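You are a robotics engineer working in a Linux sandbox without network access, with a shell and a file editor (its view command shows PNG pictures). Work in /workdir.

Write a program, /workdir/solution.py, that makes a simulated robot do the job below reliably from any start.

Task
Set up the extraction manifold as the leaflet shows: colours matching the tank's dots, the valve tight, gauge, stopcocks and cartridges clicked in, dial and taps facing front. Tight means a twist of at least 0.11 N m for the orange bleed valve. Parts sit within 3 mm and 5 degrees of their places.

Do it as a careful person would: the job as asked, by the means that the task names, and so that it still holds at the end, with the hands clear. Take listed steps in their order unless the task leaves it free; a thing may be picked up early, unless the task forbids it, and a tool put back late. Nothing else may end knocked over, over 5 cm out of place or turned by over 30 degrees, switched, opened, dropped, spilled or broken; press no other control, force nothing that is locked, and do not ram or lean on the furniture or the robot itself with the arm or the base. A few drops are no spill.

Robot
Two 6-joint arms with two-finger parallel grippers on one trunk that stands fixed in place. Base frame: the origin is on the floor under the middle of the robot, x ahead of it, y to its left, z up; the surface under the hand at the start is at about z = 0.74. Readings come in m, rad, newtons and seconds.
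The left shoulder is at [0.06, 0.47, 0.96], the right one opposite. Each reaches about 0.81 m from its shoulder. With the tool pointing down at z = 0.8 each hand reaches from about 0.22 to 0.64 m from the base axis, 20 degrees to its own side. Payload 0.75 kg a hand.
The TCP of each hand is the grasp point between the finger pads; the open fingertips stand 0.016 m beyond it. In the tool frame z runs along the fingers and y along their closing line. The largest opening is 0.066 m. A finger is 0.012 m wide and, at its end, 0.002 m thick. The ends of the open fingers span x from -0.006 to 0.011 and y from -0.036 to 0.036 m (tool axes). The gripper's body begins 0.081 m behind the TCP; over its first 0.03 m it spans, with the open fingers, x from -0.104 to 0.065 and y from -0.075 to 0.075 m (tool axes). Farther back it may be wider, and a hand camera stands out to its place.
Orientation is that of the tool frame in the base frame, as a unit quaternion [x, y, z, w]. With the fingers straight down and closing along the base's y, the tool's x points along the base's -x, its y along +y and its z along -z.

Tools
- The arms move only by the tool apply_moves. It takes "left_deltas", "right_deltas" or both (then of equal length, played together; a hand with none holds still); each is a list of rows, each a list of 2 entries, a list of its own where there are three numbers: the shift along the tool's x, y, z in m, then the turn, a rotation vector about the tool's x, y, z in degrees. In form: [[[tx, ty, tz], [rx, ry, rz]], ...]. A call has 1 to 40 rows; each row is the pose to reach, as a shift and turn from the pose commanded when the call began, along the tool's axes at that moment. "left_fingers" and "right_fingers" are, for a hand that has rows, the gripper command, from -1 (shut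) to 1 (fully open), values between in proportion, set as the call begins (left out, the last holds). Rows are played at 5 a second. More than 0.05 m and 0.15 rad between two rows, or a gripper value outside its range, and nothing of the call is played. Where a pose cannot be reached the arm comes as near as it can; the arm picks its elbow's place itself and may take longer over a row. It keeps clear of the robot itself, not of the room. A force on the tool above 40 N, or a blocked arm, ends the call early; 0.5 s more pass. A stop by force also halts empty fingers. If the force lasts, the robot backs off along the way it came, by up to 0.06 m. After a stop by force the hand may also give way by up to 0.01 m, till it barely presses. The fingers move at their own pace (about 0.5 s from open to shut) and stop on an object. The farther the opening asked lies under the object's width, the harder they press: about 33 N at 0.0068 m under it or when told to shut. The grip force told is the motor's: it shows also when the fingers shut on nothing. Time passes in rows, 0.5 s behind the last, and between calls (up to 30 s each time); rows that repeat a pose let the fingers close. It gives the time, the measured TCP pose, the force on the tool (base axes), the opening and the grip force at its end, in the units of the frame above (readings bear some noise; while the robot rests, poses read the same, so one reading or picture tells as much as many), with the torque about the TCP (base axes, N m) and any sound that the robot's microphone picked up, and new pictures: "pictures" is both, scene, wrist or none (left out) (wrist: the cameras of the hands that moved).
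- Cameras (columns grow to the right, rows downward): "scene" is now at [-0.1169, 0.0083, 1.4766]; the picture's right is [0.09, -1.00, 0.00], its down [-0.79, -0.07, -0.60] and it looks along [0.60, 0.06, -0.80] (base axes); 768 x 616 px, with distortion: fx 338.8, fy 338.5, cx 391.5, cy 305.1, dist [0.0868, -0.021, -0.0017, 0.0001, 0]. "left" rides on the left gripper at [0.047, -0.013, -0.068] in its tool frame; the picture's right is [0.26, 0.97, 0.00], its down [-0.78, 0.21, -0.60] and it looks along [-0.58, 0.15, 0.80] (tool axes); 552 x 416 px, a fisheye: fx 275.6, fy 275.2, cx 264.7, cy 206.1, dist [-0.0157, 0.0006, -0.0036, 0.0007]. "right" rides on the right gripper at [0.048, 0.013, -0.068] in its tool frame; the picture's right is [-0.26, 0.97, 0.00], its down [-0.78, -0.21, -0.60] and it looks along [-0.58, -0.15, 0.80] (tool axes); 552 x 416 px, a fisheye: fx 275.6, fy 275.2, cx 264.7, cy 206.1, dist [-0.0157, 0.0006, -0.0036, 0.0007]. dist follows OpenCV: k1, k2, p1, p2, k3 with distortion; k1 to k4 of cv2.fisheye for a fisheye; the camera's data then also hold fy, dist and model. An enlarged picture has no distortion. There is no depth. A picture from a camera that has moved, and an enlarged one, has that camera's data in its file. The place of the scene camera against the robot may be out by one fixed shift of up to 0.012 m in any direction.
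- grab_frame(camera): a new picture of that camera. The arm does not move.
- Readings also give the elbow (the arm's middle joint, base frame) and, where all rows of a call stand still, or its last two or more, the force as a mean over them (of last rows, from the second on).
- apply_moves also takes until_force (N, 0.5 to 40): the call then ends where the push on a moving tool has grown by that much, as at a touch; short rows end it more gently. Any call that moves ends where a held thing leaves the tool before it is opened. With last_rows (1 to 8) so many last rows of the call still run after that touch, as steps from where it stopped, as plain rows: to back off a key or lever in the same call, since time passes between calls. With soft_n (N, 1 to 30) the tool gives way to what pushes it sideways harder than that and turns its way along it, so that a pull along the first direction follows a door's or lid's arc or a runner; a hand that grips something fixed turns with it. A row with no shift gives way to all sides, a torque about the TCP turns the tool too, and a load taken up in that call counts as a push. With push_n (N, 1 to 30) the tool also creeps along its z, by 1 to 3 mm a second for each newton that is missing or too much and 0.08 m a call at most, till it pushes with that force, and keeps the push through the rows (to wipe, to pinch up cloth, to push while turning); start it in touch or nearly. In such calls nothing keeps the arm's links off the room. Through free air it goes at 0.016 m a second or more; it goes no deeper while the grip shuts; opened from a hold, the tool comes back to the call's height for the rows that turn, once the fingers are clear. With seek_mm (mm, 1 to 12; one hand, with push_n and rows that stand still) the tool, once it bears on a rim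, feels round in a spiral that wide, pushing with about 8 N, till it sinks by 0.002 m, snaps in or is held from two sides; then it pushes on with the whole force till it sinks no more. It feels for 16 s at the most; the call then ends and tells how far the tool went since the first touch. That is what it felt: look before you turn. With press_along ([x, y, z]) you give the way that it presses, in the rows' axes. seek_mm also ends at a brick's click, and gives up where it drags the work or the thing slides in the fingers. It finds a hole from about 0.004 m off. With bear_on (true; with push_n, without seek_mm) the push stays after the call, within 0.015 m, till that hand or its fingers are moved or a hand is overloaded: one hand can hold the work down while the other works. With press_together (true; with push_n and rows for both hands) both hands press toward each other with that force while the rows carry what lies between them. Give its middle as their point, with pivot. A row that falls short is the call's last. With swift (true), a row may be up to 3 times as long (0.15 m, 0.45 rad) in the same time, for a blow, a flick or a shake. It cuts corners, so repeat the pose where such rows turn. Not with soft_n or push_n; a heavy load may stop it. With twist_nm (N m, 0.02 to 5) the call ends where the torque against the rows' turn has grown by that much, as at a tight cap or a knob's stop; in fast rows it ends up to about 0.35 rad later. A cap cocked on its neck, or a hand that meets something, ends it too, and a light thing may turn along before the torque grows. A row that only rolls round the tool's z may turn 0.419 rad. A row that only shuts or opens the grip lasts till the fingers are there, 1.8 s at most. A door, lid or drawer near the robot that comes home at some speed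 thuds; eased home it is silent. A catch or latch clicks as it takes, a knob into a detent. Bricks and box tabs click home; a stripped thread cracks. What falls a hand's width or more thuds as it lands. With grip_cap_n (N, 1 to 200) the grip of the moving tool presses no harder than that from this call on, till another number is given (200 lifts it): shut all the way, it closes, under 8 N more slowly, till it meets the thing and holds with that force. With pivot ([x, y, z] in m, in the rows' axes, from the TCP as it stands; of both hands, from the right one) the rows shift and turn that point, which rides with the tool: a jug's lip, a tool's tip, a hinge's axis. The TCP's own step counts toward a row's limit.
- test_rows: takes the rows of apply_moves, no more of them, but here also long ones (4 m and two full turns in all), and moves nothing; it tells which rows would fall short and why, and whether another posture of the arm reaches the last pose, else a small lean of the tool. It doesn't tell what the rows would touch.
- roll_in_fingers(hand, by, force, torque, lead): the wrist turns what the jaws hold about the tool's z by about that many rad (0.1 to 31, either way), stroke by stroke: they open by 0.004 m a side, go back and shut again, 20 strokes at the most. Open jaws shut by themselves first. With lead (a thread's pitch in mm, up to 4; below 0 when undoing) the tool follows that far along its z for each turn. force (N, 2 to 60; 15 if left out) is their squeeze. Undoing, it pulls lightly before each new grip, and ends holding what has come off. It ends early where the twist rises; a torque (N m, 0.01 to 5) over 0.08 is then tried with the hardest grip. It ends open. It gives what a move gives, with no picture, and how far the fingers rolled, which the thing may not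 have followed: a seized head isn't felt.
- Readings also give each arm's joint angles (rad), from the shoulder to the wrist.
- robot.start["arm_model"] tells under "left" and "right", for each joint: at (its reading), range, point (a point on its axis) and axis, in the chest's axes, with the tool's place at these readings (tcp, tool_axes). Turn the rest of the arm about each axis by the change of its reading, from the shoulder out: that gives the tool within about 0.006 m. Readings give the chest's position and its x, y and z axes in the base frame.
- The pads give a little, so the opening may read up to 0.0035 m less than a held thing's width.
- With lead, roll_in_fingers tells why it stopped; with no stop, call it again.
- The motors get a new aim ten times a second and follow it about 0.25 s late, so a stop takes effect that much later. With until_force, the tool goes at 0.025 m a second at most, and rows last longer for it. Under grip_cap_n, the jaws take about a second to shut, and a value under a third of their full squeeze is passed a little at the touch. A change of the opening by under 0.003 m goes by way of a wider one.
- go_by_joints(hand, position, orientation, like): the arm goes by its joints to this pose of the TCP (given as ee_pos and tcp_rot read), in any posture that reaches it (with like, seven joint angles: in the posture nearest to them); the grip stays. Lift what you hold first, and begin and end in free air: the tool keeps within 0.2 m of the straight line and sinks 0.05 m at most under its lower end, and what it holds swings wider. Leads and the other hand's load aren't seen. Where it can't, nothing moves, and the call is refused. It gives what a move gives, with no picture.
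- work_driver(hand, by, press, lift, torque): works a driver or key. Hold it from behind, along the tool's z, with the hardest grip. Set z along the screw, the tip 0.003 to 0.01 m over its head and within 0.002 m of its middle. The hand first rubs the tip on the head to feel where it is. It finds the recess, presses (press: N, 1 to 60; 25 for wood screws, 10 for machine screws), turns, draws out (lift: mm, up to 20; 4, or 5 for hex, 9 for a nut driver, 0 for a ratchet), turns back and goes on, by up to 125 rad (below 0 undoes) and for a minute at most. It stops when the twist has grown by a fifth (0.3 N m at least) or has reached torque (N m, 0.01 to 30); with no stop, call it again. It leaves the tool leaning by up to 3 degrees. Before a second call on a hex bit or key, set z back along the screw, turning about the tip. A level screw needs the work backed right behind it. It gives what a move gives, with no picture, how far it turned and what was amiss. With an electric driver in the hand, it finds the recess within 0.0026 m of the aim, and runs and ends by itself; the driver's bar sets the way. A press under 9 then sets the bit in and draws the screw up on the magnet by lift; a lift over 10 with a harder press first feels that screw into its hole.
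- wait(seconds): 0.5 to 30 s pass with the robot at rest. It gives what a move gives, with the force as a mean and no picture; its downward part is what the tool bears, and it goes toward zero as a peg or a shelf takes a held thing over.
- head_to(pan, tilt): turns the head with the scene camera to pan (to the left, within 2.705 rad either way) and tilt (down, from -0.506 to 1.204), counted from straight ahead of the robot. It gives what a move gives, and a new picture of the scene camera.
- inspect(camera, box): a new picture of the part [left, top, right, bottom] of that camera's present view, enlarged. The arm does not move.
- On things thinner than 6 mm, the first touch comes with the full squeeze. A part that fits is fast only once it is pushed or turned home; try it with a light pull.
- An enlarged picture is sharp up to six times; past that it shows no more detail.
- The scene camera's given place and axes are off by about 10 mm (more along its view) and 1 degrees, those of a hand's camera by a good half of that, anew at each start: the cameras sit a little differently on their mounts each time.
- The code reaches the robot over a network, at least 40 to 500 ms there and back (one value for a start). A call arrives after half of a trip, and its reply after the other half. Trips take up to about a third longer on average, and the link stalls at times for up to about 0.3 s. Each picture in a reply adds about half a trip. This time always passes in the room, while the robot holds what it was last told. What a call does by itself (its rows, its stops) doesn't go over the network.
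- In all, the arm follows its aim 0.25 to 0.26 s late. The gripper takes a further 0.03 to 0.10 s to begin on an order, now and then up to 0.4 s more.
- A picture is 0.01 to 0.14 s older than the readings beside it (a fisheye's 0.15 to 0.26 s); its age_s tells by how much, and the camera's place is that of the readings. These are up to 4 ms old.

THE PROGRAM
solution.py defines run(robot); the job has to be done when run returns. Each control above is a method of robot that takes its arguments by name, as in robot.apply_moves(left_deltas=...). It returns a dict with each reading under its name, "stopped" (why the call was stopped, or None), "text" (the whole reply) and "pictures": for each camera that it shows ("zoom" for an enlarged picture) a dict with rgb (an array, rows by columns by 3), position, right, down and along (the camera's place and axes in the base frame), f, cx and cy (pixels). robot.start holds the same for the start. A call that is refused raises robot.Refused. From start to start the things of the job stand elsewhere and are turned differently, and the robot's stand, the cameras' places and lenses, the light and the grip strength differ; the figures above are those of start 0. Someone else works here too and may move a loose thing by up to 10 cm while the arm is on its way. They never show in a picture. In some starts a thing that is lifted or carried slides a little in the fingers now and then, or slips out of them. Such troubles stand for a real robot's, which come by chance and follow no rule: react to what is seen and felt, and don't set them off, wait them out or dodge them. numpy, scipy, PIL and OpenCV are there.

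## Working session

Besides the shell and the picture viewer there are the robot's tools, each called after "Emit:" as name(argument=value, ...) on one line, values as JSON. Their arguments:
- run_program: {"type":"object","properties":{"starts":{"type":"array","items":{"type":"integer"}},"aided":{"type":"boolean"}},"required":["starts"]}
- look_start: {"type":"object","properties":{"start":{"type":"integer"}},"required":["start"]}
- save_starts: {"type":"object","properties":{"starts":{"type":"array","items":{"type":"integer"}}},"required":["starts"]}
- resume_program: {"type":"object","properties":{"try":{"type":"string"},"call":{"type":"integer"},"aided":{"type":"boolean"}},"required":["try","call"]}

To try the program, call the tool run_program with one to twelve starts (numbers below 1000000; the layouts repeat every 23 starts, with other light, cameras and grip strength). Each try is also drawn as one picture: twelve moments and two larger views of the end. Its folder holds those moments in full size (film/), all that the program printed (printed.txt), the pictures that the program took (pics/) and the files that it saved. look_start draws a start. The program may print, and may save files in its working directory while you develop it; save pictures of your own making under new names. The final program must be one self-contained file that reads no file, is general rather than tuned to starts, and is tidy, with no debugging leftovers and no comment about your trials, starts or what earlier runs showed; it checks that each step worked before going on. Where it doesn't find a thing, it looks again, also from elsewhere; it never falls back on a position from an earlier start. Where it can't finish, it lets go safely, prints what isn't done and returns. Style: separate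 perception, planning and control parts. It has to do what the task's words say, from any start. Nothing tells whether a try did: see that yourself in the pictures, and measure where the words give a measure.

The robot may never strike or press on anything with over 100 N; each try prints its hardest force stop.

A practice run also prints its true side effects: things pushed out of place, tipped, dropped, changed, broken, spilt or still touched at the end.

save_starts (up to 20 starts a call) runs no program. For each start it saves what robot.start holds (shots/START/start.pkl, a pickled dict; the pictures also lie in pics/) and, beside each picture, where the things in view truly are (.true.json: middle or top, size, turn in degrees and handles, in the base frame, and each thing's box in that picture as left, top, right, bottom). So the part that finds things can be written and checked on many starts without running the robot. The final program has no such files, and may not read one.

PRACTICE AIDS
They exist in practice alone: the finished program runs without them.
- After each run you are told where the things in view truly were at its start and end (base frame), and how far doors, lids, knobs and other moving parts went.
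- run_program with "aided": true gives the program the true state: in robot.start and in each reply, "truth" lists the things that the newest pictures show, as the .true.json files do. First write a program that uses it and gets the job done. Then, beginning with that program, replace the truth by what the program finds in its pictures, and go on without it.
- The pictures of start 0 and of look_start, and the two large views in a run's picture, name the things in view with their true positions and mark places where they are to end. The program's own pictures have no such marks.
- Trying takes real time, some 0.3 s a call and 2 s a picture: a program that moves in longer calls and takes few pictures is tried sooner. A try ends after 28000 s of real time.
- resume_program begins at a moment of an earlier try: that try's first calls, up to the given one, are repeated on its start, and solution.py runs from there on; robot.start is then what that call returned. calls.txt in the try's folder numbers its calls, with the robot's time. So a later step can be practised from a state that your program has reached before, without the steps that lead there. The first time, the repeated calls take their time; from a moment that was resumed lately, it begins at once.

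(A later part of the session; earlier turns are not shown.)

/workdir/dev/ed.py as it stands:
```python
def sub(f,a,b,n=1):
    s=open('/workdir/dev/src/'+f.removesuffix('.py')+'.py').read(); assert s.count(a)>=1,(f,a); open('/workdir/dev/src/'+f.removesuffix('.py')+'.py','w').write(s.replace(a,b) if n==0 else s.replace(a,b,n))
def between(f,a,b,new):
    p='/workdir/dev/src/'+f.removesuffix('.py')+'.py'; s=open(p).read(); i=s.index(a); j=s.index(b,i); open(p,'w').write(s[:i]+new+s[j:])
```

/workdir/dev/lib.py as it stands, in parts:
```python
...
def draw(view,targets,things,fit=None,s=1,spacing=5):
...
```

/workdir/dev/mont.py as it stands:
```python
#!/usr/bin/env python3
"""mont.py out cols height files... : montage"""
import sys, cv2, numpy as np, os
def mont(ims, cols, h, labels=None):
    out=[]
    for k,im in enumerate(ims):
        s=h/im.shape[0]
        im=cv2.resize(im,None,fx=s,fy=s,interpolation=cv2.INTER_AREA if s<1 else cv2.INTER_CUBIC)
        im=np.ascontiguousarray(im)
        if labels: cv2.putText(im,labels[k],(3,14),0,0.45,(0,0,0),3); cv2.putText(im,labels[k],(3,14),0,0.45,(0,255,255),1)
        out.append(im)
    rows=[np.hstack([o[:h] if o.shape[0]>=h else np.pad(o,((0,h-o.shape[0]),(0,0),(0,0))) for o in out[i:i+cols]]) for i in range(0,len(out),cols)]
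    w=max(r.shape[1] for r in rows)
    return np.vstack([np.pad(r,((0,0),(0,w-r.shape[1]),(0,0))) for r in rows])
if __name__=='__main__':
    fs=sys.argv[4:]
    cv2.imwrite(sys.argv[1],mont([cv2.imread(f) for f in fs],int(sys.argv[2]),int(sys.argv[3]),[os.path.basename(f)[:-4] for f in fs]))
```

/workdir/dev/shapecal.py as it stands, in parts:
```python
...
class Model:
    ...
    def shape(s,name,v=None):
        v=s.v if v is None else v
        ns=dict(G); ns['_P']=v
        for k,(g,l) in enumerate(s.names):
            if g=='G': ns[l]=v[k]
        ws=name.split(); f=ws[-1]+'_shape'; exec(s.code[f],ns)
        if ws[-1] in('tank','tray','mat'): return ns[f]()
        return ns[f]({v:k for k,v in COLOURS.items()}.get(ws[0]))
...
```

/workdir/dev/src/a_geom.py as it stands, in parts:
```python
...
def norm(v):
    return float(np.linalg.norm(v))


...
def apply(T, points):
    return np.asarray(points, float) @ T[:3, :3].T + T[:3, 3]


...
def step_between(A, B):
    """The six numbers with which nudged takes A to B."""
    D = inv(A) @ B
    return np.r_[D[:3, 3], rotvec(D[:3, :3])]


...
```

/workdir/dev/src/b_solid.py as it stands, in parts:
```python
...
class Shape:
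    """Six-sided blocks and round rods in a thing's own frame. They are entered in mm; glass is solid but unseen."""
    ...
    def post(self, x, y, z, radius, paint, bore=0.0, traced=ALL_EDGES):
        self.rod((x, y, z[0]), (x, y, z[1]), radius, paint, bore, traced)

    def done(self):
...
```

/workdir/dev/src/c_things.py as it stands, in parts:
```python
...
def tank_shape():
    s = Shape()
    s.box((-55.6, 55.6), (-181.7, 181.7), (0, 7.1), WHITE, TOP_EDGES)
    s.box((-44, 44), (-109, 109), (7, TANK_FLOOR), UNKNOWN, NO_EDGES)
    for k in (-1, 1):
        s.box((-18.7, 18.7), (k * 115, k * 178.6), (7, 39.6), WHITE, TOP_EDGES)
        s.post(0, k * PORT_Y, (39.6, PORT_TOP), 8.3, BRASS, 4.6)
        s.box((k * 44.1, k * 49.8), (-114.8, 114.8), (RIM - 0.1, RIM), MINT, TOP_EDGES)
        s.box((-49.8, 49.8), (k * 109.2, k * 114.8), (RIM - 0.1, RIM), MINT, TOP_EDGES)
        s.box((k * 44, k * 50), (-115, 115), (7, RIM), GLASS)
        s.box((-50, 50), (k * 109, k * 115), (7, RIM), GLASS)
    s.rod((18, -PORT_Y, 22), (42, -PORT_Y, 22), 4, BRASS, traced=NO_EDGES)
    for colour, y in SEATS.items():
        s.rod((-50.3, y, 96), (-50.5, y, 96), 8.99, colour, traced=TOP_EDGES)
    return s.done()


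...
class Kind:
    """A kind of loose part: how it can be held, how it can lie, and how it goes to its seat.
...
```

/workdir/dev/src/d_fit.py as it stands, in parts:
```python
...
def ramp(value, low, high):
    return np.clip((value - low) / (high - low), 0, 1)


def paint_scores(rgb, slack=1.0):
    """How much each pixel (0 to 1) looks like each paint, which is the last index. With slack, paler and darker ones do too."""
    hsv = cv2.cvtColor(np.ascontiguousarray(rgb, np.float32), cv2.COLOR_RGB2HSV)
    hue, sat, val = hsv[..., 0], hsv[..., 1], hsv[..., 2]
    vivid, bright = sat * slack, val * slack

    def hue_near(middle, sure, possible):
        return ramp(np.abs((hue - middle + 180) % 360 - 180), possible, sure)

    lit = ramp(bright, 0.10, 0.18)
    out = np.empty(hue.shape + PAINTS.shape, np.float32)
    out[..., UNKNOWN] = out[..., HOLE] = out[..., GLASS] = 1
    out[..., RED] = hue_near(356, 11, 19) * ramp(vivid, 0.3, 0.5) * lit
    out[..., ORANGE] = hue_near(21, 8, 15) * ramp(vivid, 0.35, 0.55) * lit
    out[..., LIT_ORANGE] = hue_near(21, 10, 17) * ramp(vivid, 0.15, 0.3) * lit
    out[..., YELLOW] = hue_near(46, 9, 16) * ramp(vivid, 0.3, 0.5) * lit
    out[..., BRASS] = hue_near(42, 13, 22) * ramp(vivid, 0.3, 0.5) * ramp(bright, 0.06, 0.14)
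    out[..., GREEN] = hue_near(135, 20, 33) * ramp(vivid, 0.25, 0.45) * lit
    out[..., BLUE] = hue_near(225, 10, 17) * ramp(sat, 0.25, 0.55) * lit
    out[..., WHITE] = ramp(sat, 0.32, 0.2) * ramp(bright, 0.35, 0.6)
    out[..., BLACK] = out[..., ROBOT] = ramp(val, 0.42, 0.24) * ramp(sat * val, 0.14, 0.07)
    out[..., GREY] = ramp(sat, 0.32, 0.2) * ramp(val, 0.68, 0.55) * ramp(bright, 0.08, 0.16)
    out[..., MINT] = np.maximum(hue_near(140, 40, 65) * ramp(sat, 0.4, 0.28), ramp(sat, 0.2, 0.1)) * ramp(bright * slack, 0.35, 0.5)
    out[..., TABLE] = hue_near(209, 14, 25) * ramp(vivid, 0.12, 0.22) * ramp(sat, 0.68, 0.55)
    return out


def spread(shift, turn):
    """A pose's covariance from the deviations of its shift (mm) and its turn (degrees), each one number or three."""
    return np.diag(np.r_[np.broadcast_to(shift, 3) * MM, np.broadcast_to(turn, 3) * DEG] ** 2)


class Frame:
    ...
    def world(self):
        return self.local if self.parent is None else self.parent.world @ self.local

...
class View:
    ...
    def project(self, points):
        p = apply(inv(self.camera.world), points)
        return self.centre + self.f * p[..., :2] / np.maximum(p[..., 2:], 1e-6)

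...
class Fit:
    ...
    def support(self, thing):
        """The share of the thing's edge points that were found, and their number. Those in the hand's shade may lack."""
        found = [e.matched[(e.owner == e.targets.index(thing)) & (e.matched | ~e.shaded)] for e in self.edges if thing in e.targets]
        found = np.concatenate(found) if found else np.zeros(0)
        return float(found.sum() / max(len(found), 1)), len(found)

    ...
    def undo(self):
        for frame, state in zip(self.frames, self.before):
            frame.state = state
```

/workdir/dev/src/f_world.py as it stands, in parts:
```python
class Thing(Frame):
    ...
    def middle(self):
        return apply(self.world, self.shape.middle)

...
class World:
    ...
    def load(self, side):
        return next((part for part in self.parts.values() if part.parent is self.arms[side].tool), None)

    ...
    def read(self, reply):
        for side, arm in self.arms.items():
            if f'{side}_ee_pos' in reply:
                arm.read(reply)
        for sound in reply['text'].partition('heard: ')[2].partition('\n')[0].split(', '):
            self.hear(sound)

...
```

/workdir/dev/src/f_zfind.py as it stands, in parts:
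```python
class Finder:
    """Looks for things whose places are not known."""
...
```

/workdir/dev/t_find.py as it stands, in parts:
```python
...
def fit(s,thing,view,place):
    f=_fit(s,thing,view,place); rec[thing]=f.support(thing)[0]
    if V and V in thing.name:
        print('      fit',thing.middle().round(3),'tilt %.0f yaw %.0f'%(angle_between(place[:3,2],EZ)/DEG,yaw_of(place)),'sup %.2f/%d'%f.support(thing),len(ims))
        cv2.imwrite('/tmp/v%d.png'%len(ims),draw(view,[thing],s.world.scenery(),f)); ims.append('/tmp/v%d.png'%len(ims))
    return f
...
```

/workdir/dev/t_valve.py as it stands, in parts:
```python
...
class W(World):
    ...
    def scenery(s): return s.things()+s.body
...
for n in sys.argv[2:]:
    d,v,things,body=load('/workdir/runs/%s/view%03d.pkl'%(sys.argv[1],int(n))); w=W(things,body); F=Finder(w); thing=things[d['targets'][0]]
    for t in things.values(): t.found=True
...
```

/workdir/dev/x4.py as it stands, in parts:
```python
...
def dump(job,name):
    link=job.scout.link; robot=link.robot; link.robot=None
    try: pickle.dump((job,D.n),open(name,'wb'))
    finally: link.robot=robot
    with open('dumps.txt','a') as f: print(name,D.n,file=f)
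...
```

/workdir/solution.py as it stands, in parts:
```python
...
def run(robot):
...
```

View /tmp/m.png

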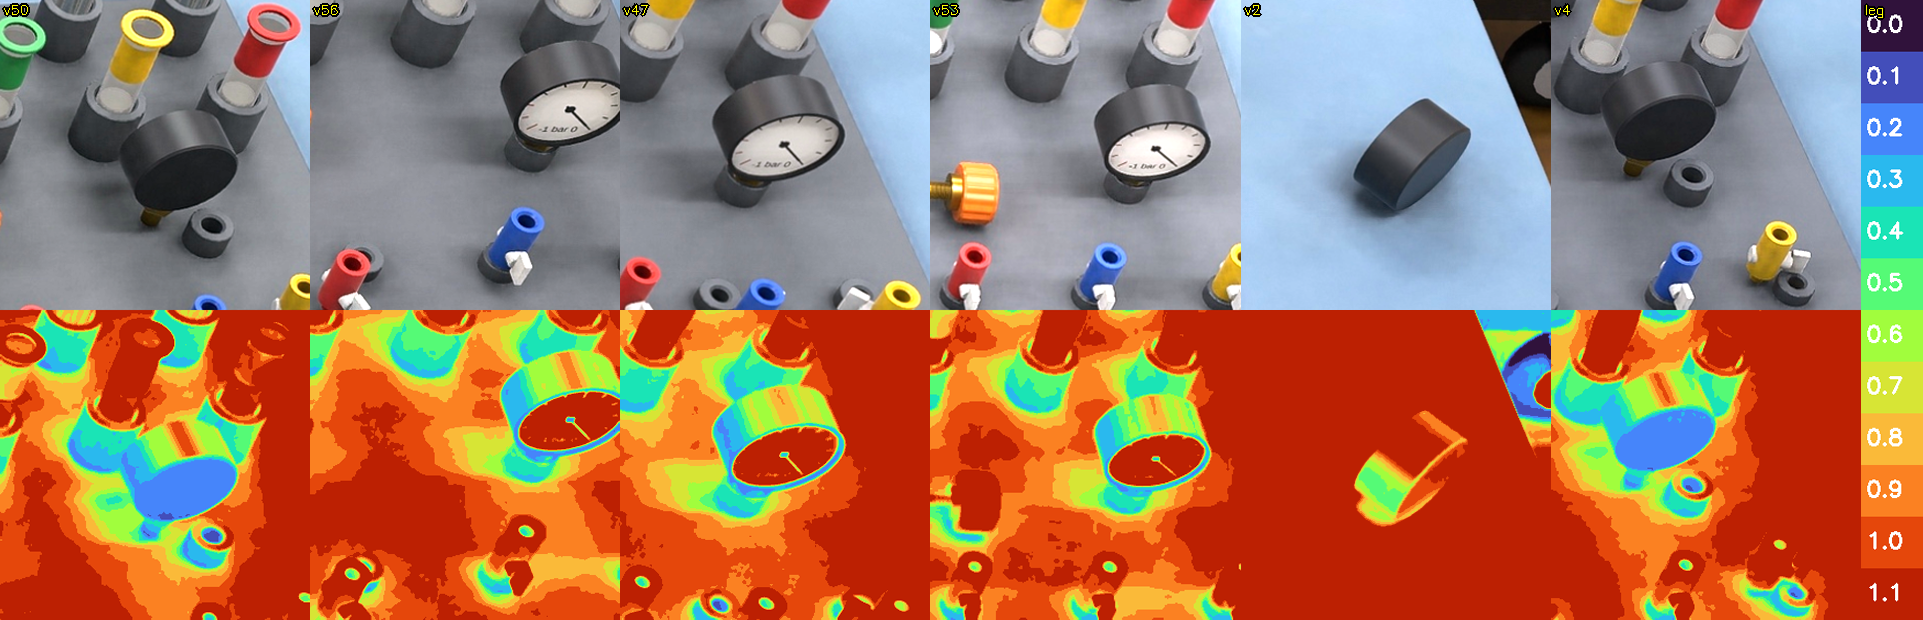

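```bash
cd /workdir; sed -n 1,56p dev/src/b_solid.py; sed -n 70,79p dev/src/b_solid.py; sed -n 119,143p dev/src/b_solid.py; cat dev/t_sup.py; grep -n "BLACK" dev/src/*.py | cut -c1-150
```

```text
# ======================================================================================
# Shapes
# ======================================================================================

PAINTS = np.arange(16)
UNKNOWN, RED, YELLOW, GREEN, BLUE, ORANGE, LIT_ORANGE, BRASS, WHITE, BLACK, GREY, MINT, TABLE, HOLE, GLASS, ROBOT = PAINTS.tolist()
COLOURS = {RED: 'red', YELLOW: 'yellow', GREEN: 'green', BLUE: 'blue'}
VAGUE = (UNKNOWN, HOLE)
NO_EDGES, TOP_EDGES, ALL_EDGES = range(3)


class Shape:
    """Six-sided blocks and round rods in a thing's own frame. They are entered in mm; glass is solid but unseen."""

    FACES = [(0, 1, 3, 2), (4, 6, 7, 5), (0, 4, 5, 1), (2, 3, 7, 6), (0, 2, 6, 4), (1, 5, 7, 3)]
    EDGES = [(i, i | b) for i in range(8) for b in (1, 2, 4) if not i & b]

    def __init__(self):
        self.blocks, self.rods = [], []

    def block(self, corners, paint, traced=ALL_EDGES):
        """Corners in the order of a box's: z changes fastest, then y, then x."""
        self.blocks.append((np.array(corners, float) * MM, paint, NO_EDGES if paint == GLASS else traced))

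    def box(self, x, y, z, paint, traced=ALL_EDGES):
        self.block(list(itertools.product(sorted(x), sorted(y), sorted(z))), paint, traced)

    def rod(self, a, b, radius, paint, bore=0.0, traced=ALL_EDGES):
        self.rods.append((np.array(a, float) * MM, np.array(b, float) * MM, radius * MM, bore * MM, paint,
                          NO_EDGES if paint == GLASS else traced))

    def post(self, x, y, z, radius, paint, bore=0.0, traced=ALL_EDGES):
        self.rod((x, y, z[0]), (x, y, z[1]), radius, paint, bore, traced)

    def done(self):
        self.corners = corners = np.array([b[0] for b in self.blocks]).reshape(-1, 8, 3)
        quads = corners[:, self.FACES]
        normals = unit(np.cross(quads[:, :, 2] - quads[:, :, 0], quads[:, :, 3] - quads[:, :, 1]))
        outward = np.sign(np.einsum('kfi,kfi->kf', normals, quads.mean(2) - corners.mean(1)[:, None]))
        self.normals = normals * outward[..., None]
        self.offsets = np.einsum('kfi,kfi->kf', self.normals, quads.mean(2))
        self.lines = np.array([c[list(edge)] for c, _, traced in self.blocks for edge in self.EDGES
                               if traced == ALL_EDGES or (traced == TOP_EDGES and edge[0] & 1)]).reshape(-1, 2, 3)
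        self.base, self.top = (np.array([r[i] for r in self.rods]).reshape(-1, 3) for i in (0, 1))
        self.radius, self.bore, self.traced = (np.array([r[i] for r in self.rods], float) for i in (2, 3, 5))
        self.length = np.linalg.norm(self.top - self.base, axis=1)
        self.axis = unit(self.top - self.base)
        self.paints = np.array([b[1] for b in self.blocks] + [r[4] for r in self.rods])
        self.traceable = len(self.lines) > 0 or (self.traced > NO_EDGES).any()
        self.hull = self.skin(1.0)
        self.low, self.high = self.hull.min(0), self.hull.max(0)
        self.middle = (self.low + self.high) / 2
        self.reach = np.linalg.norm(self.hull - self.middle, axis=1).max()
        return self

            ring = radius * np.column_stack([np.cos(turns), np.sin(turns)]) @ frame_along(top - base)[:, :2].T
            points += [base + (top - base) * s + ring for s in shares(norm(top - base))] + [[base, top]]
        return np.vstack(points)

    def heart(self, paint):
        """The middle of the solids that have this paint."""
        middles = np.vstack([self.corners.mean(1), (self.base + self.top) / 2])
        return middles[self.paints == paint].mean(0)

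    def deck(self, points):
    def outline(self, eye, spacing):
        """Points on the traced edges as seen from the eye, about an angle of spacing apart, and the edges' directions."""
        base, top, axis, radius, bore, traced = (v[self.traced > NO_EDGES] for v in (
            self.base, self.top, self.axis, self.radius, self.bore, self.traced))
        to_eye = eye - base
        to_eye -= axis * (to_eye * axis).sum(1, keepdims=True)
        u = unit(to_eye + 1e-9)
        v = np.cross(axis, u)
        k = np.minimum(radius / np.maximum(np.linalg.norm(to_eye, axis=1), 1e-9), 1)[:, None]
        sides = [radius[:, None] * (k * u + s * np.sqrt(1 - k * k) * v) for s in (-1, 1)]
        lines = np.vstack([self.lines] + [np.stack([base + s, top + s], 1) for s in sides])
        span = np.linalg.norm(unit(lines[:, 0] - eye) - unit(lines[:, 1] - eye), axis=1)
        which, share = self._spread(np.minimum(np.round(span / spacing), 60))
        run = lines[which, 1] - lines[which, 0]
        points, tangents = lines[which, 0] + run * share, unit(run)
        whole = traced == ALL_EDGES
        centres, radii = np.vstack([base, top, base, top]), np.r_[radius * whole, radius, bore * whole, bore]
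        count = np.clip(np.round(2 * math.pi * radii / np.linalg.norm(centres - eye, axis=1) / spacing), 10, 60)
        which, share = self._spread(count * (radii > 0))
        u, v = np.tile(u, (4, 1))[which], np.tile(v, (4, 1))[which]
        c, s = np.cos(2 * math.pi * share), np.sin(2 * math.pi * share)
        return (np.vstack([points, centres[which] + radii[which, None] * (c * u + s * v)]),
                np.vstack([tangents, c * v - s * u]))

    @staticmethod
import sys; sys.path.insert(0,'/workdir/dev')
from t_yaw import *
import collections
R=collections.defaultdict(list); rng=np.random.default_rng(0)
def sup(v,t,all_):
    e=Edges(v,[t],all_)
    if len(e)<15: return None
    out=[]
    for sl in (1,1.4,1.8):
        Edges.SLACK=sl; e.search(4); w=1.5*np.hypot(.45,.1*MM*e.scale)[:,None]; ok=(e.worth*np.exp(-.5*(e.offsets/w)**2)).sum(1)>.12
        m=ok[ok|~e.shaded]; out.append(m.mean() if len(m) else 0)
    return out
for k,f in enumerate(sorted(glob.glob('/workdir/runs/%s/view*.pkl'%sys.argv[1]))):
    if k%3: continue
    d=pickle.load(open(f,'rb')); n=d['targets'][0]
    if not n: continue
    d,v,things,body=load(f); t=things.get(n)
    if t is None: continue
    al=list(things.values())+body; a=sup(v,t,al)
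    if a is None or a[0]<.2: continue
    T=t.state; t.state=shifted(T,unit(np.r_[rng.normal(size=2),0])*4*MM); b=sup(v,t,al); t.state=T
    if b: R[(n.split()[-1],d['scene'])].append(a+b)
for k,r in sorted(R.items()):
    r=np.array(r); print(k,len(r),'right p10',np.percentile(r[:,:3],10,axis=0).round(2),'med',np.median(r[:,:3],axis=0).round(2),'wrong med',np.median(r[:,3:],axis=0).round(2),'p90',np.percentile(r[:,3:],90,axis=0).round(2))
dev/src/b_solid.py:7:UNKNOWN, RED, YELLOW, GREEN, BLUE, ORANGE, LIT_ORANGE, BRASS, WHITE, BLACK, GREY, MINT, TABLE, HOLE, GLASS, ROBOT = PAINTS.tolist
dev/src/c_things.py:68:    s.post(0, 0, (RACK_TOP, 87.5), 7.8, BLACK)
dev/src/c_things.py:79:    s.post(0, 0, (LID_PLATE, 25.8), 7.8, BLACK)
dev/src/c_things.py:80:    s.post(0, 0, (25.8, 43.9), 10.8, BLACK)
dev/src/c_things.py:114:    s.rod((9, 0, 39.5), (-10.5, 0, 39.5), 20.75, BLACK)
dev/src/c_things.py:215:        Kind('gauge', gauge_shape, BLACK, [(39, 42, (0, 180), 0), (44, 20.7, (90, 270), 0.3)],
dev/src/d_fit.py:32:    out[..., BLACK] = out[..., ROBOT] = ramp(val, 0.42, 0.24) * ramp(sat * val, 0.14, 0.07)
dev/src/d_search.py:25:            scores[..., BLACK] = np.maximum(0.3 * scores[..., BLACK], dark * np.maximum(scores[..., BLACK], scores[..., GREY]))
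dev/src/d_search.py:28:            expected[board & holders, BLACK] = 1
dev/src/d_search.py:35:        self.gains[BRASS] = np.maximum(self.gains[BRASS], self.scores[..., BLACK] - 1)
dev/src/f_zfind.py:145:        groups += [[part for part in world.parts.values() if part.paint == paint] for paint in (ORANGE, *COLOURS, BLACK)]
```

```bash
cd /workdir; cat > dev/t_gauge.py <<'EOF'
exec(open('/workdir/dev/t_valve.py').read().split("ims=[]")[0])
name=os.environ.get('P','gauge'); ims=[]; fn='/tmp/list_%s.pkl'%name.replace(' ','_')
if not os.path.exists(fn): pickle.dump([f for f in sorted(glob.glob('/workdir/runs/04[234]*/v*_%s.jpg'%name.replace(' ','_')))],open(fn,'wb'))
fs=pickle.load(open(fn,'rb')); part,of=int(sys.argv[1]),int(sys.argv[2])
for f in fs[part::of]:
    f=re.sub(r'/v(\d+)_.*',r'/view\1.pkl',f) if (re:=__import__('re')) else 0
    if not os.path.exists(f): continue
    d,v,things,body=load(f)
    if name not in things or d['targets'][0]!=name: continue
    w=W(things,body); F=Finder(w); thing=things[name]; T=thing.world.copy()
    for t in things.values(): t.found=True
    w.put(thing,T,spread(1.5,2)); fit=Fit(w.belief,[(v,[thing])],w.scenery()).run(); s=fit.support(thing); st=d6(step_between(T,thing.world)); 
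    im=draw(v,[thing],w.scenery(),fit); fit.undo(); out=''
    held=min(norm(T[:3,3]-b[2][:3,3]) for b in d['body'].values())<.06
    if not held and T[2,3]<.775:
        W.things=lambda s,besides=None:[t for t in s._t.values() if t is not besides and t.found]
        p=apply(T,thing.shape.middle)+np.array([.006,-.005,0]); thing.found=False
        ok=F.pin(thing,v,p) if 'point' in F.pin.__code__.co_varnames else F.pin(thing,v,v.project(p)); e=d6(step_between(T,thing.world)); out='pin %s %.0fmm %.0fdeg'%(ok,norm(thing.middle()-apply(T,thing.shape.middle))/MM,norm(e[3:]))
    print(f[14:].replace('_start','/').replace('/view',':')[:-4],'S' if d['scene'] else 'H','sup %.2f/%d'%s,'mv %.1f %.1f'%(norm(st[:3]),norm(st[3:])),out)
    cv2.imwrite('/tmp/g%s.jpg'%f[14:].replace('/','_')[:-4],im)
EOF
export OPENBLAS_NUM_THREADS=1; (python3 dev/t_gauge.py 0 2 > /tmp/a.txt 2>&1 &) ; python3 dev/t_gauge.py 1 2 > /tmp/b.txt 2>&1; sleep 5; sort /tmp/a.txt /tmp/b.txt > /tmp/old.txt
cat > /tmp/e.py <<'EOF'
from ed import *
sub('b_solid',"PAINTS = np.arange(16)","PAINTS = np.arange(17)")
sub('b_solid',"UNKNOWN, RED, YELLOW, GREEN, BLUE, ORANGE, LIT_ORANGE, BRASS, WHITE, BLACK, GREY, MINT, TABLE, HOLE, GLASS, ROBOT = PAINTS.tolist()","(UNKNOWN, RED, YELLOW, GREEN, BLUE, ORANGE, LIT_ORANGE, BRASS, WHITE, BLACK, GLOSSY, GREY, MINT, TABLE, HOLE, GLASS,\n ROBOT) = PAINTS.tolist()")
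sub('c_things',"""    s.rod((9, 0, 39.5), (-10.5, 0, 39.5), 20.75, BLACK)
""","""    s.rod((8.9, 0, 39.5), (-10.4, 0, 39.5), 20.75, GLOSSY)
    for x in (8.9, -10.5):
        s.rod((x, 0, 39.5), (x + 0.1, 0, 39.5), 20.75, BLACK, traced=NO_EDGES)
""")
sub('c_things',"Kind('gauge', gauge_shape, BLACK,","Kind('gauge', gauge_shape, GLOSSY,")
sub('d_fit',"""    out[..., GREY] =""","""    out[..., GLOSSY] = ramp(val, 0.6, 0.4) * ramp(sat * val, 0.14, 0.07)
    out[..., GREY] =""")
sub('d_search',"""            scores[..., BLACK] = np.maximum(0.3 * scores[..., BLACK], dark * np.maximum(scores[..., BLACK], scores[..., GREY]))
""","""            scores[..., BLACK] = scores[..., GLOSSY] * ramp(shade, 0.62, 0.38)
            scores[..., GLOSSY] *= 0.3 + 0.7 * dark
""")
sub('d_search',"expected[board & holders, BLACK] = 1","expected[board & holders, GLOSSY] = 1")
sub('d_search',"""        self.gains[BRASS] = np.maximum(self.gains[BRASS], self.scores[..., BLACK] - 1)
""","""        self.gains[BRASS] = np.maximum(self.gains[BRASS], self.scores[..., GLOSSY] - 1)
        self.gains[GLOSSY] = 0.6 * np.maximum(self.gains[GLOSSY], self.scores[..., GREY] - 1)
""")
sub('f_zfind',"(ORANGE, *COLOURS, BLACK)","(ORANGE, *COLOURS, GLOSSY)")
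EOF
PYTHONPATH=dev python3 /tmp/e.py; (python3 dev/t_gauge.py 0 2 > /tmp/a.txt 2>&1 &) ; python3 dev/t_gauge.py 1 2 > /tmp/b.txt 2>&1; sleep 5; sort /tmp/a.txt /tmp/b.txt > /tmp/new.txt; paste /tmp/old.txt <(cut -d' ' -f3- /tmp/new.txt) | column -t -s$'\t' | grep "pin\|sup 0.[0-5]"; wc -l /tmp/new.txt; for f in old new; do awk '{split($4,a,"/"); s[$2]+=a[1]; n[$2]++} END{for(k in s) print k,s[k]/n[k]}' /tmp/$f.txt; done
```

```text
173 /tmp/new.txt
S 0.843039
H 0.763944
S 0.848039
H 0.746338bash: column: command not found
```

```bash
cd /workdir; paste -d'|' /tmp/old.txt <(cut -d' ' -f3- /tmp/new.txt) | grep "pin\|sup 0.[0-5]" | sed 's/sup //g; s/pin //g; s/deg//g'
```

```text
042/4:028 S 0.07/55 mv 0.6 0.7 False 0mm 0|0.06/66 mv 0.8 0.9 False 0mm 0
042/4:043 S 0.91/44 mv 0.4 0.6 False 0mm 0|0.93/54 mv 0.2 0.4 True 0mm 0
042/4:086 S 0.92/49 mv 1.1 2.1 True 0mm 0|0.93/60 mv 0.8 1.1 True 0mm 0
042/4:106 S 0.92/49 mv 1.0 2.0 True 0mm 0|0.92/61 mv 0.7 1.1 True 0mm 0
042/4:126 S 0.92/49 mv 0.8 1.7 True 0mm 0|0.92/61 mv 0.5 0.8 True 0mm 1
042/4:141 S 0.92/49 mv 0.7 1.5 True 1mm 1|0.93/61 mv 0.5 0.8 True 1mm 1
042/4:156 S 0.92/49 mv 0.6 1.3 True 1mm 1|0.90/61 mv 0.6 1.7 True 1mm 1
042/4:186 S 0.90/49 mv 0.5 1.1 True 1mm 1|0.93/61 mv 0.3 0.7 True 1mm 1
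042/4:209 S 0.88/49 mv 0.4 0.9 True 2mm 1|0.90/61 mv 0.5 1.6 True 2mm 2
042/4:227 S 0.92/49 mv 0.3 0.8 True 2mm 1|0.90/61 mv 0.4 1.4 True 2mm 2
042/4:252 S 0.88/49 mv 0.3 0.8 True 2mm 2|0.92/60 mv 0.4 1.4 True 2mm 2
042/4:270 S 0.90/49 mv 0.3 0.7 True 3mm 2|0.92/60 mv 0.4 1.3 True 3mm 2
042/8:020 S 0.83/69 mv 0.5 0.5 True 1mm 0|0.86/79 mv 0.5 0.6 True 1mm 1
042/8:050 S 0.83/69 mv 0.5 0.4 True 1mm 0|0.85/79 mv 0.4 0.4 True 1mm 1
042/8:131 S 0.81/69 mv 0.5 0.4 True 1mm 1|0.86/81 mv 0.7 0.8 True 2mm 2
042/8:146 S 0.81/69 mv 0.5 0.4 True 1mm 1|0.88/80 mv 0.9 1.1 True 1mm 1
042/8:169 S 0.84/69 mv 0.5 0.4 True 1mm 1|0.86/81 mv 0.4 0.5 True 1mm 1
042/8:186 S 0.83/69 mv 0.5 0.4 True 1mm 1|0.86/81 mv 0.3 0.4 True 1mm 1
042/8:207 S 0.83/69 mv 0.5 0.3 True 0mm 1|0.85/81 mv 0.5 0.6 True 0mm 1
042/8:229 S 0.81/69 mv 0.5 0.3 True 1mm 1|0.88/80 mv 0.8 1.0 True 1mm 1
042/8:249 S 0.83/69 mv 0.4 0.3 True 0mm 1|0.84/81 mv 0.4 0.5 True 0mm 1
042/8:269 S 0.84/68 mv 0.5 0.3 True 0mm 1|0.86/81 mv 0.3 0.4 True 0mm 1
042/8:289 S 0.86/66 mv 0.5 0.2 True 0mm 1|0.85/81 mv 0.3 0.4 True 0mm 1
042/8:308 S 0.86/65 mv 0.4 0.2 True 0mm 1|0.84/81 mv 0.4 0.5 True 0mm 1
042/8:339 S 0.86/65 mv 0.4 0.2 True 0mm 1|0.86/80 mv 0.5 0.6 True 1mm 1
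042/8:356 S 0.85/65 mv 0.5 0.2 True 0mm 1|0.90/80 mv 1.1 1.3 True 1mm 1
042/8:368 S 0.88/65 mv 0.5 0.2 True 1mm 1|0.86/79 mv 0.4 0.6 True 1mm 1
042/8:380 S 0.88/65 mv 0.5 0.2 True 1mm 1|0.88/77 mv 0.4 0.6 True 1mm 1
042/8:392 S 0.86/65 mv 0.4 0.2 True 1mm 1|0.90/77 mv 0.7 0.8 True 1mm 1
042/8:406 S 0.88/65 mv 0.5 0.2 True 1mm 1|0.88/77 mv 0.7 0.9 True 1mm 2
042/8:420 S 0.88/65 mv 0.5 0.2 True 1mm 1|0.90/77 mv 0.6 0.8 True 1mm 1
042/8:437 S 0.88/65 mv 0.5 0.2 True 1mm 1|0.90/77 mv 0.7 0.9 True 1mm 1
042/8:449 S 0.86/65 mv 0.4 0.2 True 1mm 1|0.88/77 mv 0.4 0.6 True 1mm 1
042/8:461 S 0.89/65 mv 0.5 0.3 True 1mm 1|0.90/77 mv 0.7 0.9 True 1mm 1
042/8:479 S 0.88/65 mv 0.5 0.3 True 1mm 1|0.91/77 mv 0.7 1.0 True 1mm 2
042/8:496 S 0.86/65 mv 0.3 0.1 True 1mm 1|0.90/77 mv 0.4 0.6 True 1mm 1
042/8:508 S 0.88/65 mv 0.4 0.2 True 1mm 1|0.91/77 mv 0.6 0.8 True 1mm 1
042/8:520 S 0.86/65 mv 0.3 0.1 True 1mm 1|0.91/77 mv 0.6 0.8 True 1mm 2
042/8:537 S 0.86/65 mv 0.3 0.1 True 1mm 1|0.90/77 mv 0.4 0.6 True 2mm 1
042/8:555 S 0.88/65 mv 0.5 0.3 True 1mm 1|0.91/77 mv 0.6 0.9 True 1mm 1
042/8:572 S 0.88/65 mv 0.4 0.2 True 1mm 1|0.91/77 mv 0.6 0.9 True 1mm 2
042/8:590 S 0.86/65 mv 0.3 0.1 True 2mm 1|0.88/77 mv 0.6 0.9 True 2mm 1
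042/8:608 S 0.86/65 mv 0.3 0.1 True 2mm 1|0.88/77 mv 0.7 0.9 True 2mm 1
042/8:625 S 0.88/65 mv 0.4 0.3 True 2mm 1|0.91/77 mv 0.5 0.8 True 2mm 1
042/8:642 S 0.86/65 mv 0.3 0.1 True 2mm 1|0.91/77 mv 0.5 0.7 True 2mm 1
042/8:660 S 0.86/65 mv 0.3 0.2 True 2mm 1|0.88/77 mv 0.1 0.4 True 2mm 1
042/8:674 S 0.85/65 mv 0.2 0.1 True 2mm 1|0.87/77 mv 0.2 0.3 True 2mm 1
042/8:687 S 0.88/65 mv 0.2 0.1 True 2mm 1|0.88/77 mv 0.3 0.5 True 2mm 1
042/8:699 S 0.88/65 mv 0.2 0.1 True 2mm 1|0.88/77 mv 0.2 0.4 True 2mm 1
042/8:711 S 0.88/65 mv 0.2 0.1 True 2mm 1|0.90/77 mv 0.6 1.0 True 2mm 1
042/8:723 S 0.88/65 mv 0.2 0.2 True 2mm 1|0.90/77 mv 0.3 0.5 True 2mm 1
043/46:029 H 0.97/101 mv 0.1 0.1 True 0mm 180|0.95/102 mv 0.5 0.5 True 0mm 1
043/48:017 S 0.97/34 mv 0.2 0.0 True 7mm 175|0.93/30 mv 0.0 0.9 True 4mm 8
043/48:051 H 0.90/86 mv 0.1 0.1 True 0mm 1|0.93/86 mv 0.6 0.6 True 0mm 1
043/48:054 H 0.03/79 mv 0.5 0.8 False 0mm 0|0.00/98 mv 0.0 0.0 False 0mm 0
043/48:055 S 0.00/42 mv 1.2 1.3 False 0mm 0|0.02/55 mv 0.8 1.0 False 0mm 0
043/48:073 S 0.85/74 mv 0.2 0.2 True 0mm 0|0.84/90 mv 0.1 0.7 True 0mm 1
043/48:074 H 0.82/120 mv 0.0 0.1 True 0mm 0|0.79/128 mv 0.0 0.2 True 0mm 0
043/48:076 H 0.58/131 mv 0.0 1.0 |0.56/131 mv 0.1 1.1 
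043/48:077 H 0.63/142 mv 0.1 1.0 False 0mm 0|0.51/146 mv 2.7 5.4 False 0mm 0
043/48:078 S 0.86/42 mv 1.3 1.7 True 23mm 64|0.84/50 mv 1.4 1.9 True 24mm 67
043/48:079 H 0.49/110 mv 3.2 5.2 True 1mm 177|0.53/119 mv 3.1 5.2 True 1mm 177
043/48:080 H 0.53/94 mv 0.1 0.2 |0.63/99 mv 0.5 0.3 
043/51:031 H 0.91/104 mv 0.3 0.4 True 0mm 180|0.82/102 mv 0.4 0.2 True 5mm 2
043/54:029 H 0.92/84 mv 0.5 0.6 True 0mm 1|0.96/84 mv 0.8 0.8 True 1mm 180
043/55:029 H 0.94/102 mv 0.4 0.5 True 2mm 2|0.87/102 mv 1.1 1.8 True 5mm 2
043/55:035 H 0.69/80 mv 1.1 1.1 |0.57/80 mv 1.2 1.5 
043/57:056 S 0.89/63 mv 0.2 0.1 True 0mm 0|0.87/75 mv 0.1 0.3 True 0mm 0
043/57:061 S 0.87/63 mv 0.1 0.1 True 0mm 0|0.85/75 mv 0.1 0.3 True 0mm 0
043/57:080 H 0.94/101 mv 0.1 0.1 True 3mm 1|0.95/102 mv 0.5 0.4 True 0mm 0
044/49:019 S 0.86/71 mv 0.2 0.2 True 0mm 0|0.81/85 mv 0.2 0.3 True 0mm 0
044/49:058 S 0.86/71 mv 0.1 0.1 True 0mm 0|0.81/85 mv 0.3 0.4 True 0mm 1
044/49:095 S 0.83/71 mv 0.1 0.1 True 0mm 0|0.81/85 mv 0.3 0.4 True 0mm 1
044/49:131 S 0.83/71 mv 0.1 0.1 True 0mm 0|0.80/87 mv 0.4 0.5 True 0mm 1
044/49:169 S 0.81/72 mv 0.2 0.2 True 1mm 1|0.82/88 mv 0.5 0.6 True 1mm 1
044/49:189 S 0.78/74 mv 0.3 0.4 True 1mm 1|0.79/89 mv 0.4 0.4 True 1mm 1
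044/53:021 S 0.12/8 mv 1.5 1.6 False 0mm 0|0.00/11 mv 0.6 0.5 False 0mm 0
044/53:036 S 0.83/63 mv 0.1 0.2 True 0mm 0|0.83/75 mv 0.2 0.3 True 0mm 0
044/53:060 H 0.53/124 mv 5.4 2.3 False 0mm 0|0.57/148 mv 4.4 2.9 True 5mm 1
044/53:079 S 0.81/63 mv 0.2 0.2 True 0mm 0|0.85/75 mv 0.3 0.6 True 0mm 0
044/53:080 H 0.96/104 mv 0.1 0.1 True 0mm 0|0.90/100 mv 0.2 0.3 True 1mm 1
044/53:092 H 0.58/130 mv 0.9 0.9 |0.56/131 mv 2.2 2.5 
044/56:048 H 0.48/124 mv 1.3 1.4 False 0mm 0|0.57/148 mv 1.5 1.5 True 2mm 1
044/56:049 H 0.60/101 mv 0.0 0.0 True 0mm 0|0.69/121 mv 0.2 0.6 True 0mm 1
044/56:050 H 0.62/132 mv 0.0 0.0 |0.56/151 mv 0.5 1.2 
044/56:051 H 0.53/133 mv 0.2 0.3 |0.58/151 mv 0.4 1.2 
044/56:053 H 0.54/131 mv 0.6 1.1 |0.59/150 mv 1.1 1.6 
044/80:059 S 0.79/71 mv 0.6 0.3 True 2mm 1|0.84/85 mv 0.8 1.3 True 2mm 1
044/80:087 H 0.61/139 mv 0.1 0.0 True 1mm 3|0.63/164 mv 0.3 0.5 True 2mm 3
044/80:089 H 0.57/128 mv 0.1 0.3 |0.57/148 mv 0.4 0.8 
044/80:091 H 0.56/129 mv 0.1 0.3 |0.56/149 mv 0.3 0.7 
044/80:093 H 0.57/124 mv 0.1 0.2 |0.63/146 mv 0.2 0.7 
044/80:095 H 0.57/126 mv 0.1 0.0 |0.61/148 mv 0.3 0.9 
044/80:096 H 0.52/124 mv 0.1 0.3 |0.58/146 mv 0.5 0.6 
044/80:098 H 0.58/125 mv 0.3 0.7 |0.60/148 mv 0.1 0.6 
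044/80:099 H 0.56/124 mv 0.1 0.2 |0.60/146 mv 0.4 1.1 
```

```bash
cd /workdir; python3 dev/mont.py /tmp/m.png 4 430 /tmp/g044_start80_view089.jpg /tmp/g044_start53_view060.jpg /tmp/g044_start56_view048.jpg /tmp/g043_start48_view077.jpg /tmp/g043_start48_view079.jpg /tmp/g043_start54_view029.jpg /tmp/g043_start55_view035.jpg /tmp/g044_start80_view087.jpg; export OPENBLAS_NUM_THREADS=1; V=gauge python3 dev/t_find.py 50 2>&1 | tail -12 > /tmp/b.txt & sleep 1
```

```text
(no output)
```

View /tmp/m.png

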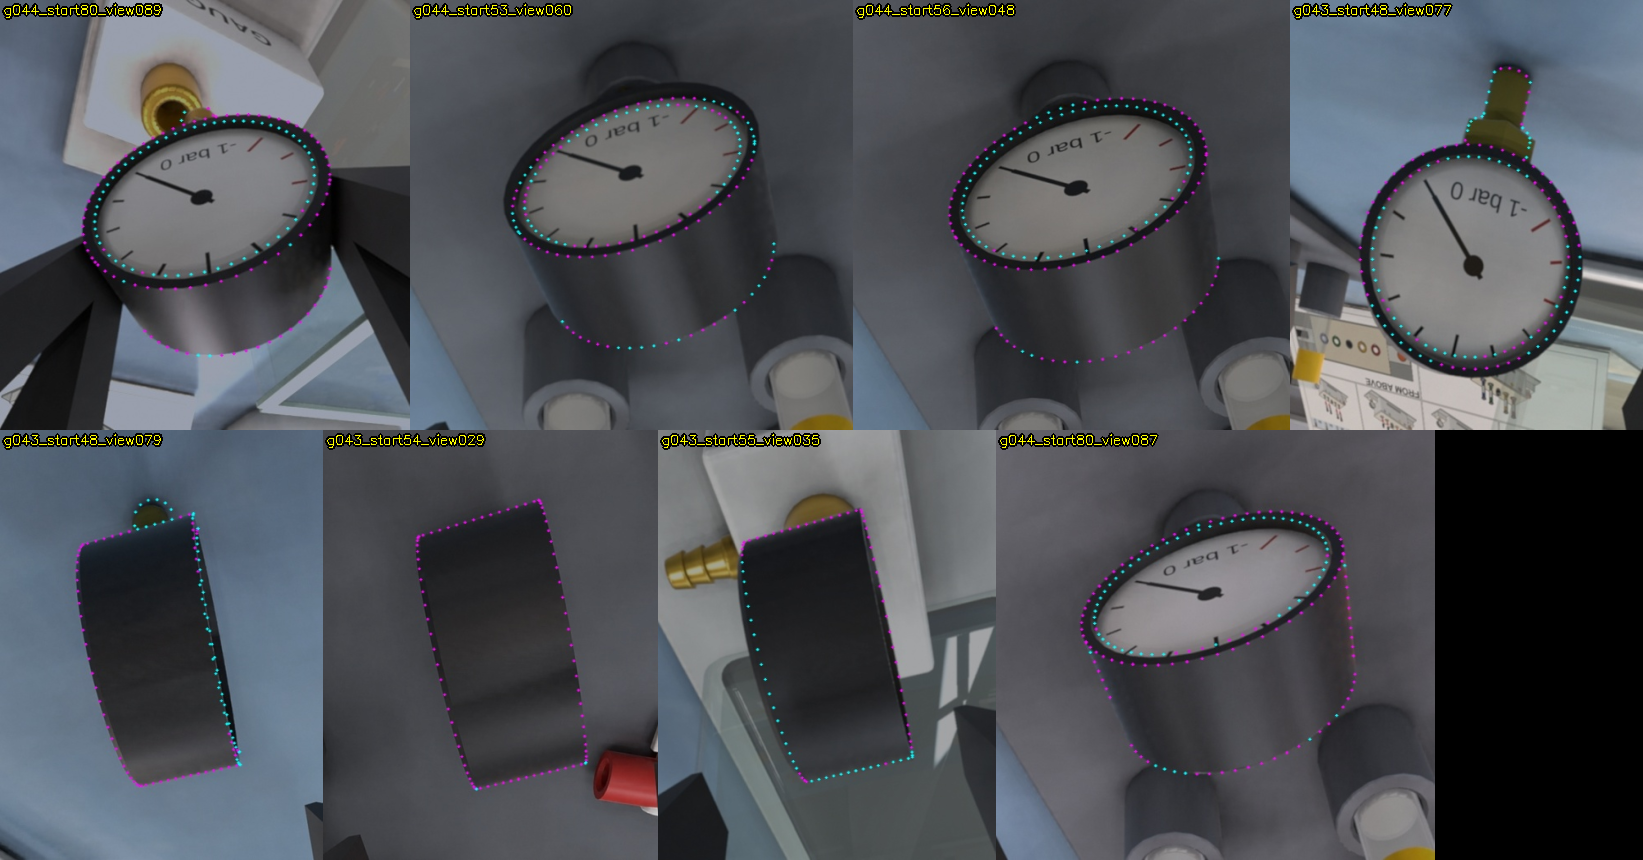

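```bash
cd /workdir; sed -n 80,120p dev/src/b_solid.py; cat /tmp/b.txt
```

```text
    def deck(self, points):
        """The height of the topmost flat face over or under each point that something could lie on."""
        corners = self.corners[~np.isin(self.paints[:len(self.corners)], (GLASS, MINT))]
        low, high = corners.min(1), corners.max(1)
        over = ((points[:, None, :2] > low[:, :2]) & (points[:, None, :2] < high[:, :2])).all(2)
        return np.where(over, high[:, 2], -np.inf).max(1)

    def distance(self, points):
        """How far each point lies from the nearest solid; below zero inside."""
        flat = (points @ self.normals.reshape(-1, 3).T - self.offsets.ravel()).reshape(len(points), -1, 6)
        flat = np.sqrt((np.maximum(flat, 0) ** 2).sum(2)) + np.minimum(flat.max(2), 0)
        o = points[:, None] - self.base
        height = (o * self.axis).sum(2)
        side = np.sqrt(np.maximum((o * o).sum(2) - height ** 2, 0)) - self.radius
        end = np.abs(height - self.length / 2) - self.length / 2
        round_ = np.hypot(np.maximum(side, 0), np.maximum(end, 0)) + np.minimum(np.maximum(side, end), 0)
        return np.hstack([flat, round_]).min(1)

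    def cast(self, eye, rays):
        """Distance to the first seen solid along each unit ray, and its paint."""
        with np.errstate(divide='ignore', invalid='ignore'):
            slope = (rays @ self.normals.reshape(-1, 3).T).reshape(len(rays), -1, 6)
            t = (self.offsets - self.normals @ eye) / slope
            enter = np.where(slope < 0, t, -np.inf).max(2)
            flat = np.where((enter < np.where(slope > 0, t, np.inf).min(2)) & (enter > 0), enter, np.inf)
            o = eye - self.base
            height, climb = (o * self.axis).sum(1), rays @ self.axis.T
            a, b = 1 - climb ** 2, rays @ o.T - climb * height
            c = (o * o).sum(1) - height ** 2
            root = np.sqrt(b * b - a * (c - self.radius ** 2))
            ends = -height / climb, (self.length - height) / climb
            enter = np.maximum((-b - root) / a, np.minimum(*ends))
            round_ = np.where((enter < np.minimum((root - b) / a, np.maximum(*ends))) & (enter > 0), enter, np.inf)
            bored = a * enter ** 2 + 2 * b * enter + c < self.bore ** 2
        both = np.hstack([flat, round_])
        both[:, self.paints == GLASS] = np.inf
        first, rows = both.argmin(1), np.arange(len(rays))
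        hole = np.hstack([np.zeros(flat.shape, bool), bored])[rows, first]
        return both[rows, first], np.where(hole, HOLE, self.paints[first])

    def outline(self, eye, spacing):
```

```bash
cd /workdir; cat /tmp/b.txt; cat > /tmp/e.py <<'EOF'
from ed import *
sub('b_solid',"""        both = np.hstack([flat, round_])
""","""        both = np.hstack([flat, np.where(bored & (self.length < 3 * MM), np.inf, round_)])
""")
sub('b_solid','''"""Distance to the first seen solid along each unit ray, and its paint."""''','''"""Distance to the first seen solid along each unit ray, and its paint. Only a short bore is seen through."""''')
between('c_things',"    s.rod((8.9, 0, 39.5), (-10.4","    return s.done()","""    for back, front, *rest in ((8.9, -8.7, 20.75, GLOSSY), (-8.7, -10.4, 20.75, GLOSSY, 18.2, NO_EDGES),
                               (9, -8.75, 20.7, BLACK, 0, NO_EDGES), (-10.4, -10.5, 20.75, BLACK, 18.2, TOP_EDGES),
                               (-8.7, -8.8, 18.2, WHITE, 0, TOP_EDGES)):
        s.rod((back, 0, 39.5), (front, 0, 39.5), *rest)
""")
EOF
PYTHONPATH=dev python3 /tmp/e.py
cat > /tmp/gs.py <<'EOF'
exec(open('/workdir/dev/t_valve.py').read().split("ims=[]")[0])
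def gshape(rec,r,R,bk):
    s = Shape(); s.post(0, 0, (0, 11), 4, BRASS); s.post(0, 0, (11, 19), 6.5, BRASS); x=-10.5+rec
    for back, front, *rest in ((bk-.1, x, R, GLOSSY), (x, -10.4, R, GLOSSY, r, NO_EDGES),(bk, x-.05, R-.05, BLACK, 0, NO_EDGES), (-10.4, -10.5, R, BLACK, r, TOP_EDGES),(x, x-.1, r, WHITE, 0, TOP_EDGES)):
        s.rod((back, 0, 39.5), (front, 0, 39.5), *rest)
    return s.done()
vs=[('044_start80',89),('044_start80',87),('044_start80',98),('044_start56',48),('044_start56',51),('043_start48',77),('043_start48',74),('044_start53',92),('043_start48',76)]
L=[]
for r,n in vs:
    d,v,things,body=load('/workdir/runs/%s/view%03d.pkl'%(r,n)); L.append((v,{k:t.world.copy() for k,t in things.items()},things,body))
for par in eval(sys.argv[1]):
    out=[]; sh=gshape(*par)
    for k,(v,Ts,things,body) in enumerate(L):
        for n,T in Ts.items(): things[n].state=T
        w=W(things,body); g=things['gauge']; g.shape=sh; w.put(g,Ts['gauge'],spread(1.5,2)); fit=Fit(w.belief,[(v,[g])],w.scenery()).run(); out.append(fit.support(g)[0])
        cv2.imwrite('/tmp/v%d.jpg'%k,draw(v,[g],w.scenery(),fit))
    print(par,np.round(out,2),'%.3f'%np.mean(out),flush=True)
EOF
export OPENBLAS_NUM_THREADS=1; python3 /tmp/gs.py "[(a,b,20.75,9) for a in (.4,.8,1.3,1.8) for b in (17.7,18,18.3)]"
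```

```text
(0.4, 17.7, 20.75, 9) [0.59 0.67 0.6  0.54 0.63 0.52 0.56 0.59 0.43] 0.570
(0.4, 18, 20.75, 9) [0.58 0.65 0.63 0.5  0.62 0.56 0.64 0.58 0.38] 0.571
(0.4, 18.3, 20.75, 9) [0.61 0.62 0.61 0.49 0.55 0.65 0.68 0.59 0.42] 0.581
(0.8, 17.7, 20.75, 9) [0.78 0.63 0.67 0.58 0.74 0.55 0.49 0.61 0.42] 0.609
(0.8, 18, 20.75, 9) [0.74 0.63 0.68 0.59 0.77 0.48 0.56 0.64 0.37] 0.605
(0.8, 18.3, 20.75, 9) [0.65 0.66 0.63 0.58 0.71 0.64 0.63 0.65 0.4 ] 0.618
(1.3, 17.7, 20.75, 9) [0.72 0.73 0.69 0.68 0.7  0.59 0.46 0.62 0.47] 0.631
(1.3, 18, 20.75, 9) [0.75 0.74 0.71 0.68 0.8  0.53 0.5  0.63 0.49] 0.648
(1.3, 18.3, 20.75, 9) [0.77 0.74 0.67 0.63 0.71 0.49 0.55 0.66 0.46] 0.633
(1.8, 17.7, 20.75, 9) [0.7  0.67 0.79 0.73 0.76 0.57 0.44 0.6  0.5 ] 0.641
(1.8, 18, 20.75, 9) [0.69 0.69 0.76 0.68 0.75 0.58 0.45 0.66 0.53] 0.644
(1.8, 18.3, 20.75, 9) [0.64 0.72 0.72 0.6  0.66 0.5  0.5  0.64 0.46] 0.606
```

```bash
cd /workdir; export OPENBLAS_NUM_THREADS=1; python3 /tmp/gs.py "[(1.5,b,R,9) for b in (17.8,18.1) for R in (20.5,21,20.75)]+[(1.5,18,20.75,9)]"; python3 dev/mont.py /tmp/m.png 4 500 /tmp/v[0-8].jpg; cat /tmp/b.txt
```

```text
(1.5, 17.8, 20.5, 9) [0.73 0.68 0.73 0.65 0.73 0.49 0.47 0.64 0.49] 0.625
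(1.5, 17.8, 21, 9) [0.66 0.73 0.74 0.66 0.74 0.59 0.44 0.63 0.51] 0.634
(1.5, 17.8, 20.75, 9) [0.68 0.68 0.73 0.66 0.71 0.57 0.46 0.63 0.51] 0.625
(1.5, 18.1, 20.5, 9) [0.77 0.7  0.66 0.63 0.68 0.53 0.47 0.67 0.45] 0.620
(1.5, 18.1, 21, 9) [0.74 0.7  0.74 0.68 0.73 0.58 0.49 0.63 0.53] 0.645
(1.5, 18.1, 20.75, 9) [0.75 0.68 0.7  0.67 0.75 0.53 0.51 0.65 0.48] 0.634
(1.5, 18, 20.75, 9) [0.74 0.69 0.74 0.67 0.74 0.55 0.49 0.64 0.52] 0.641
```

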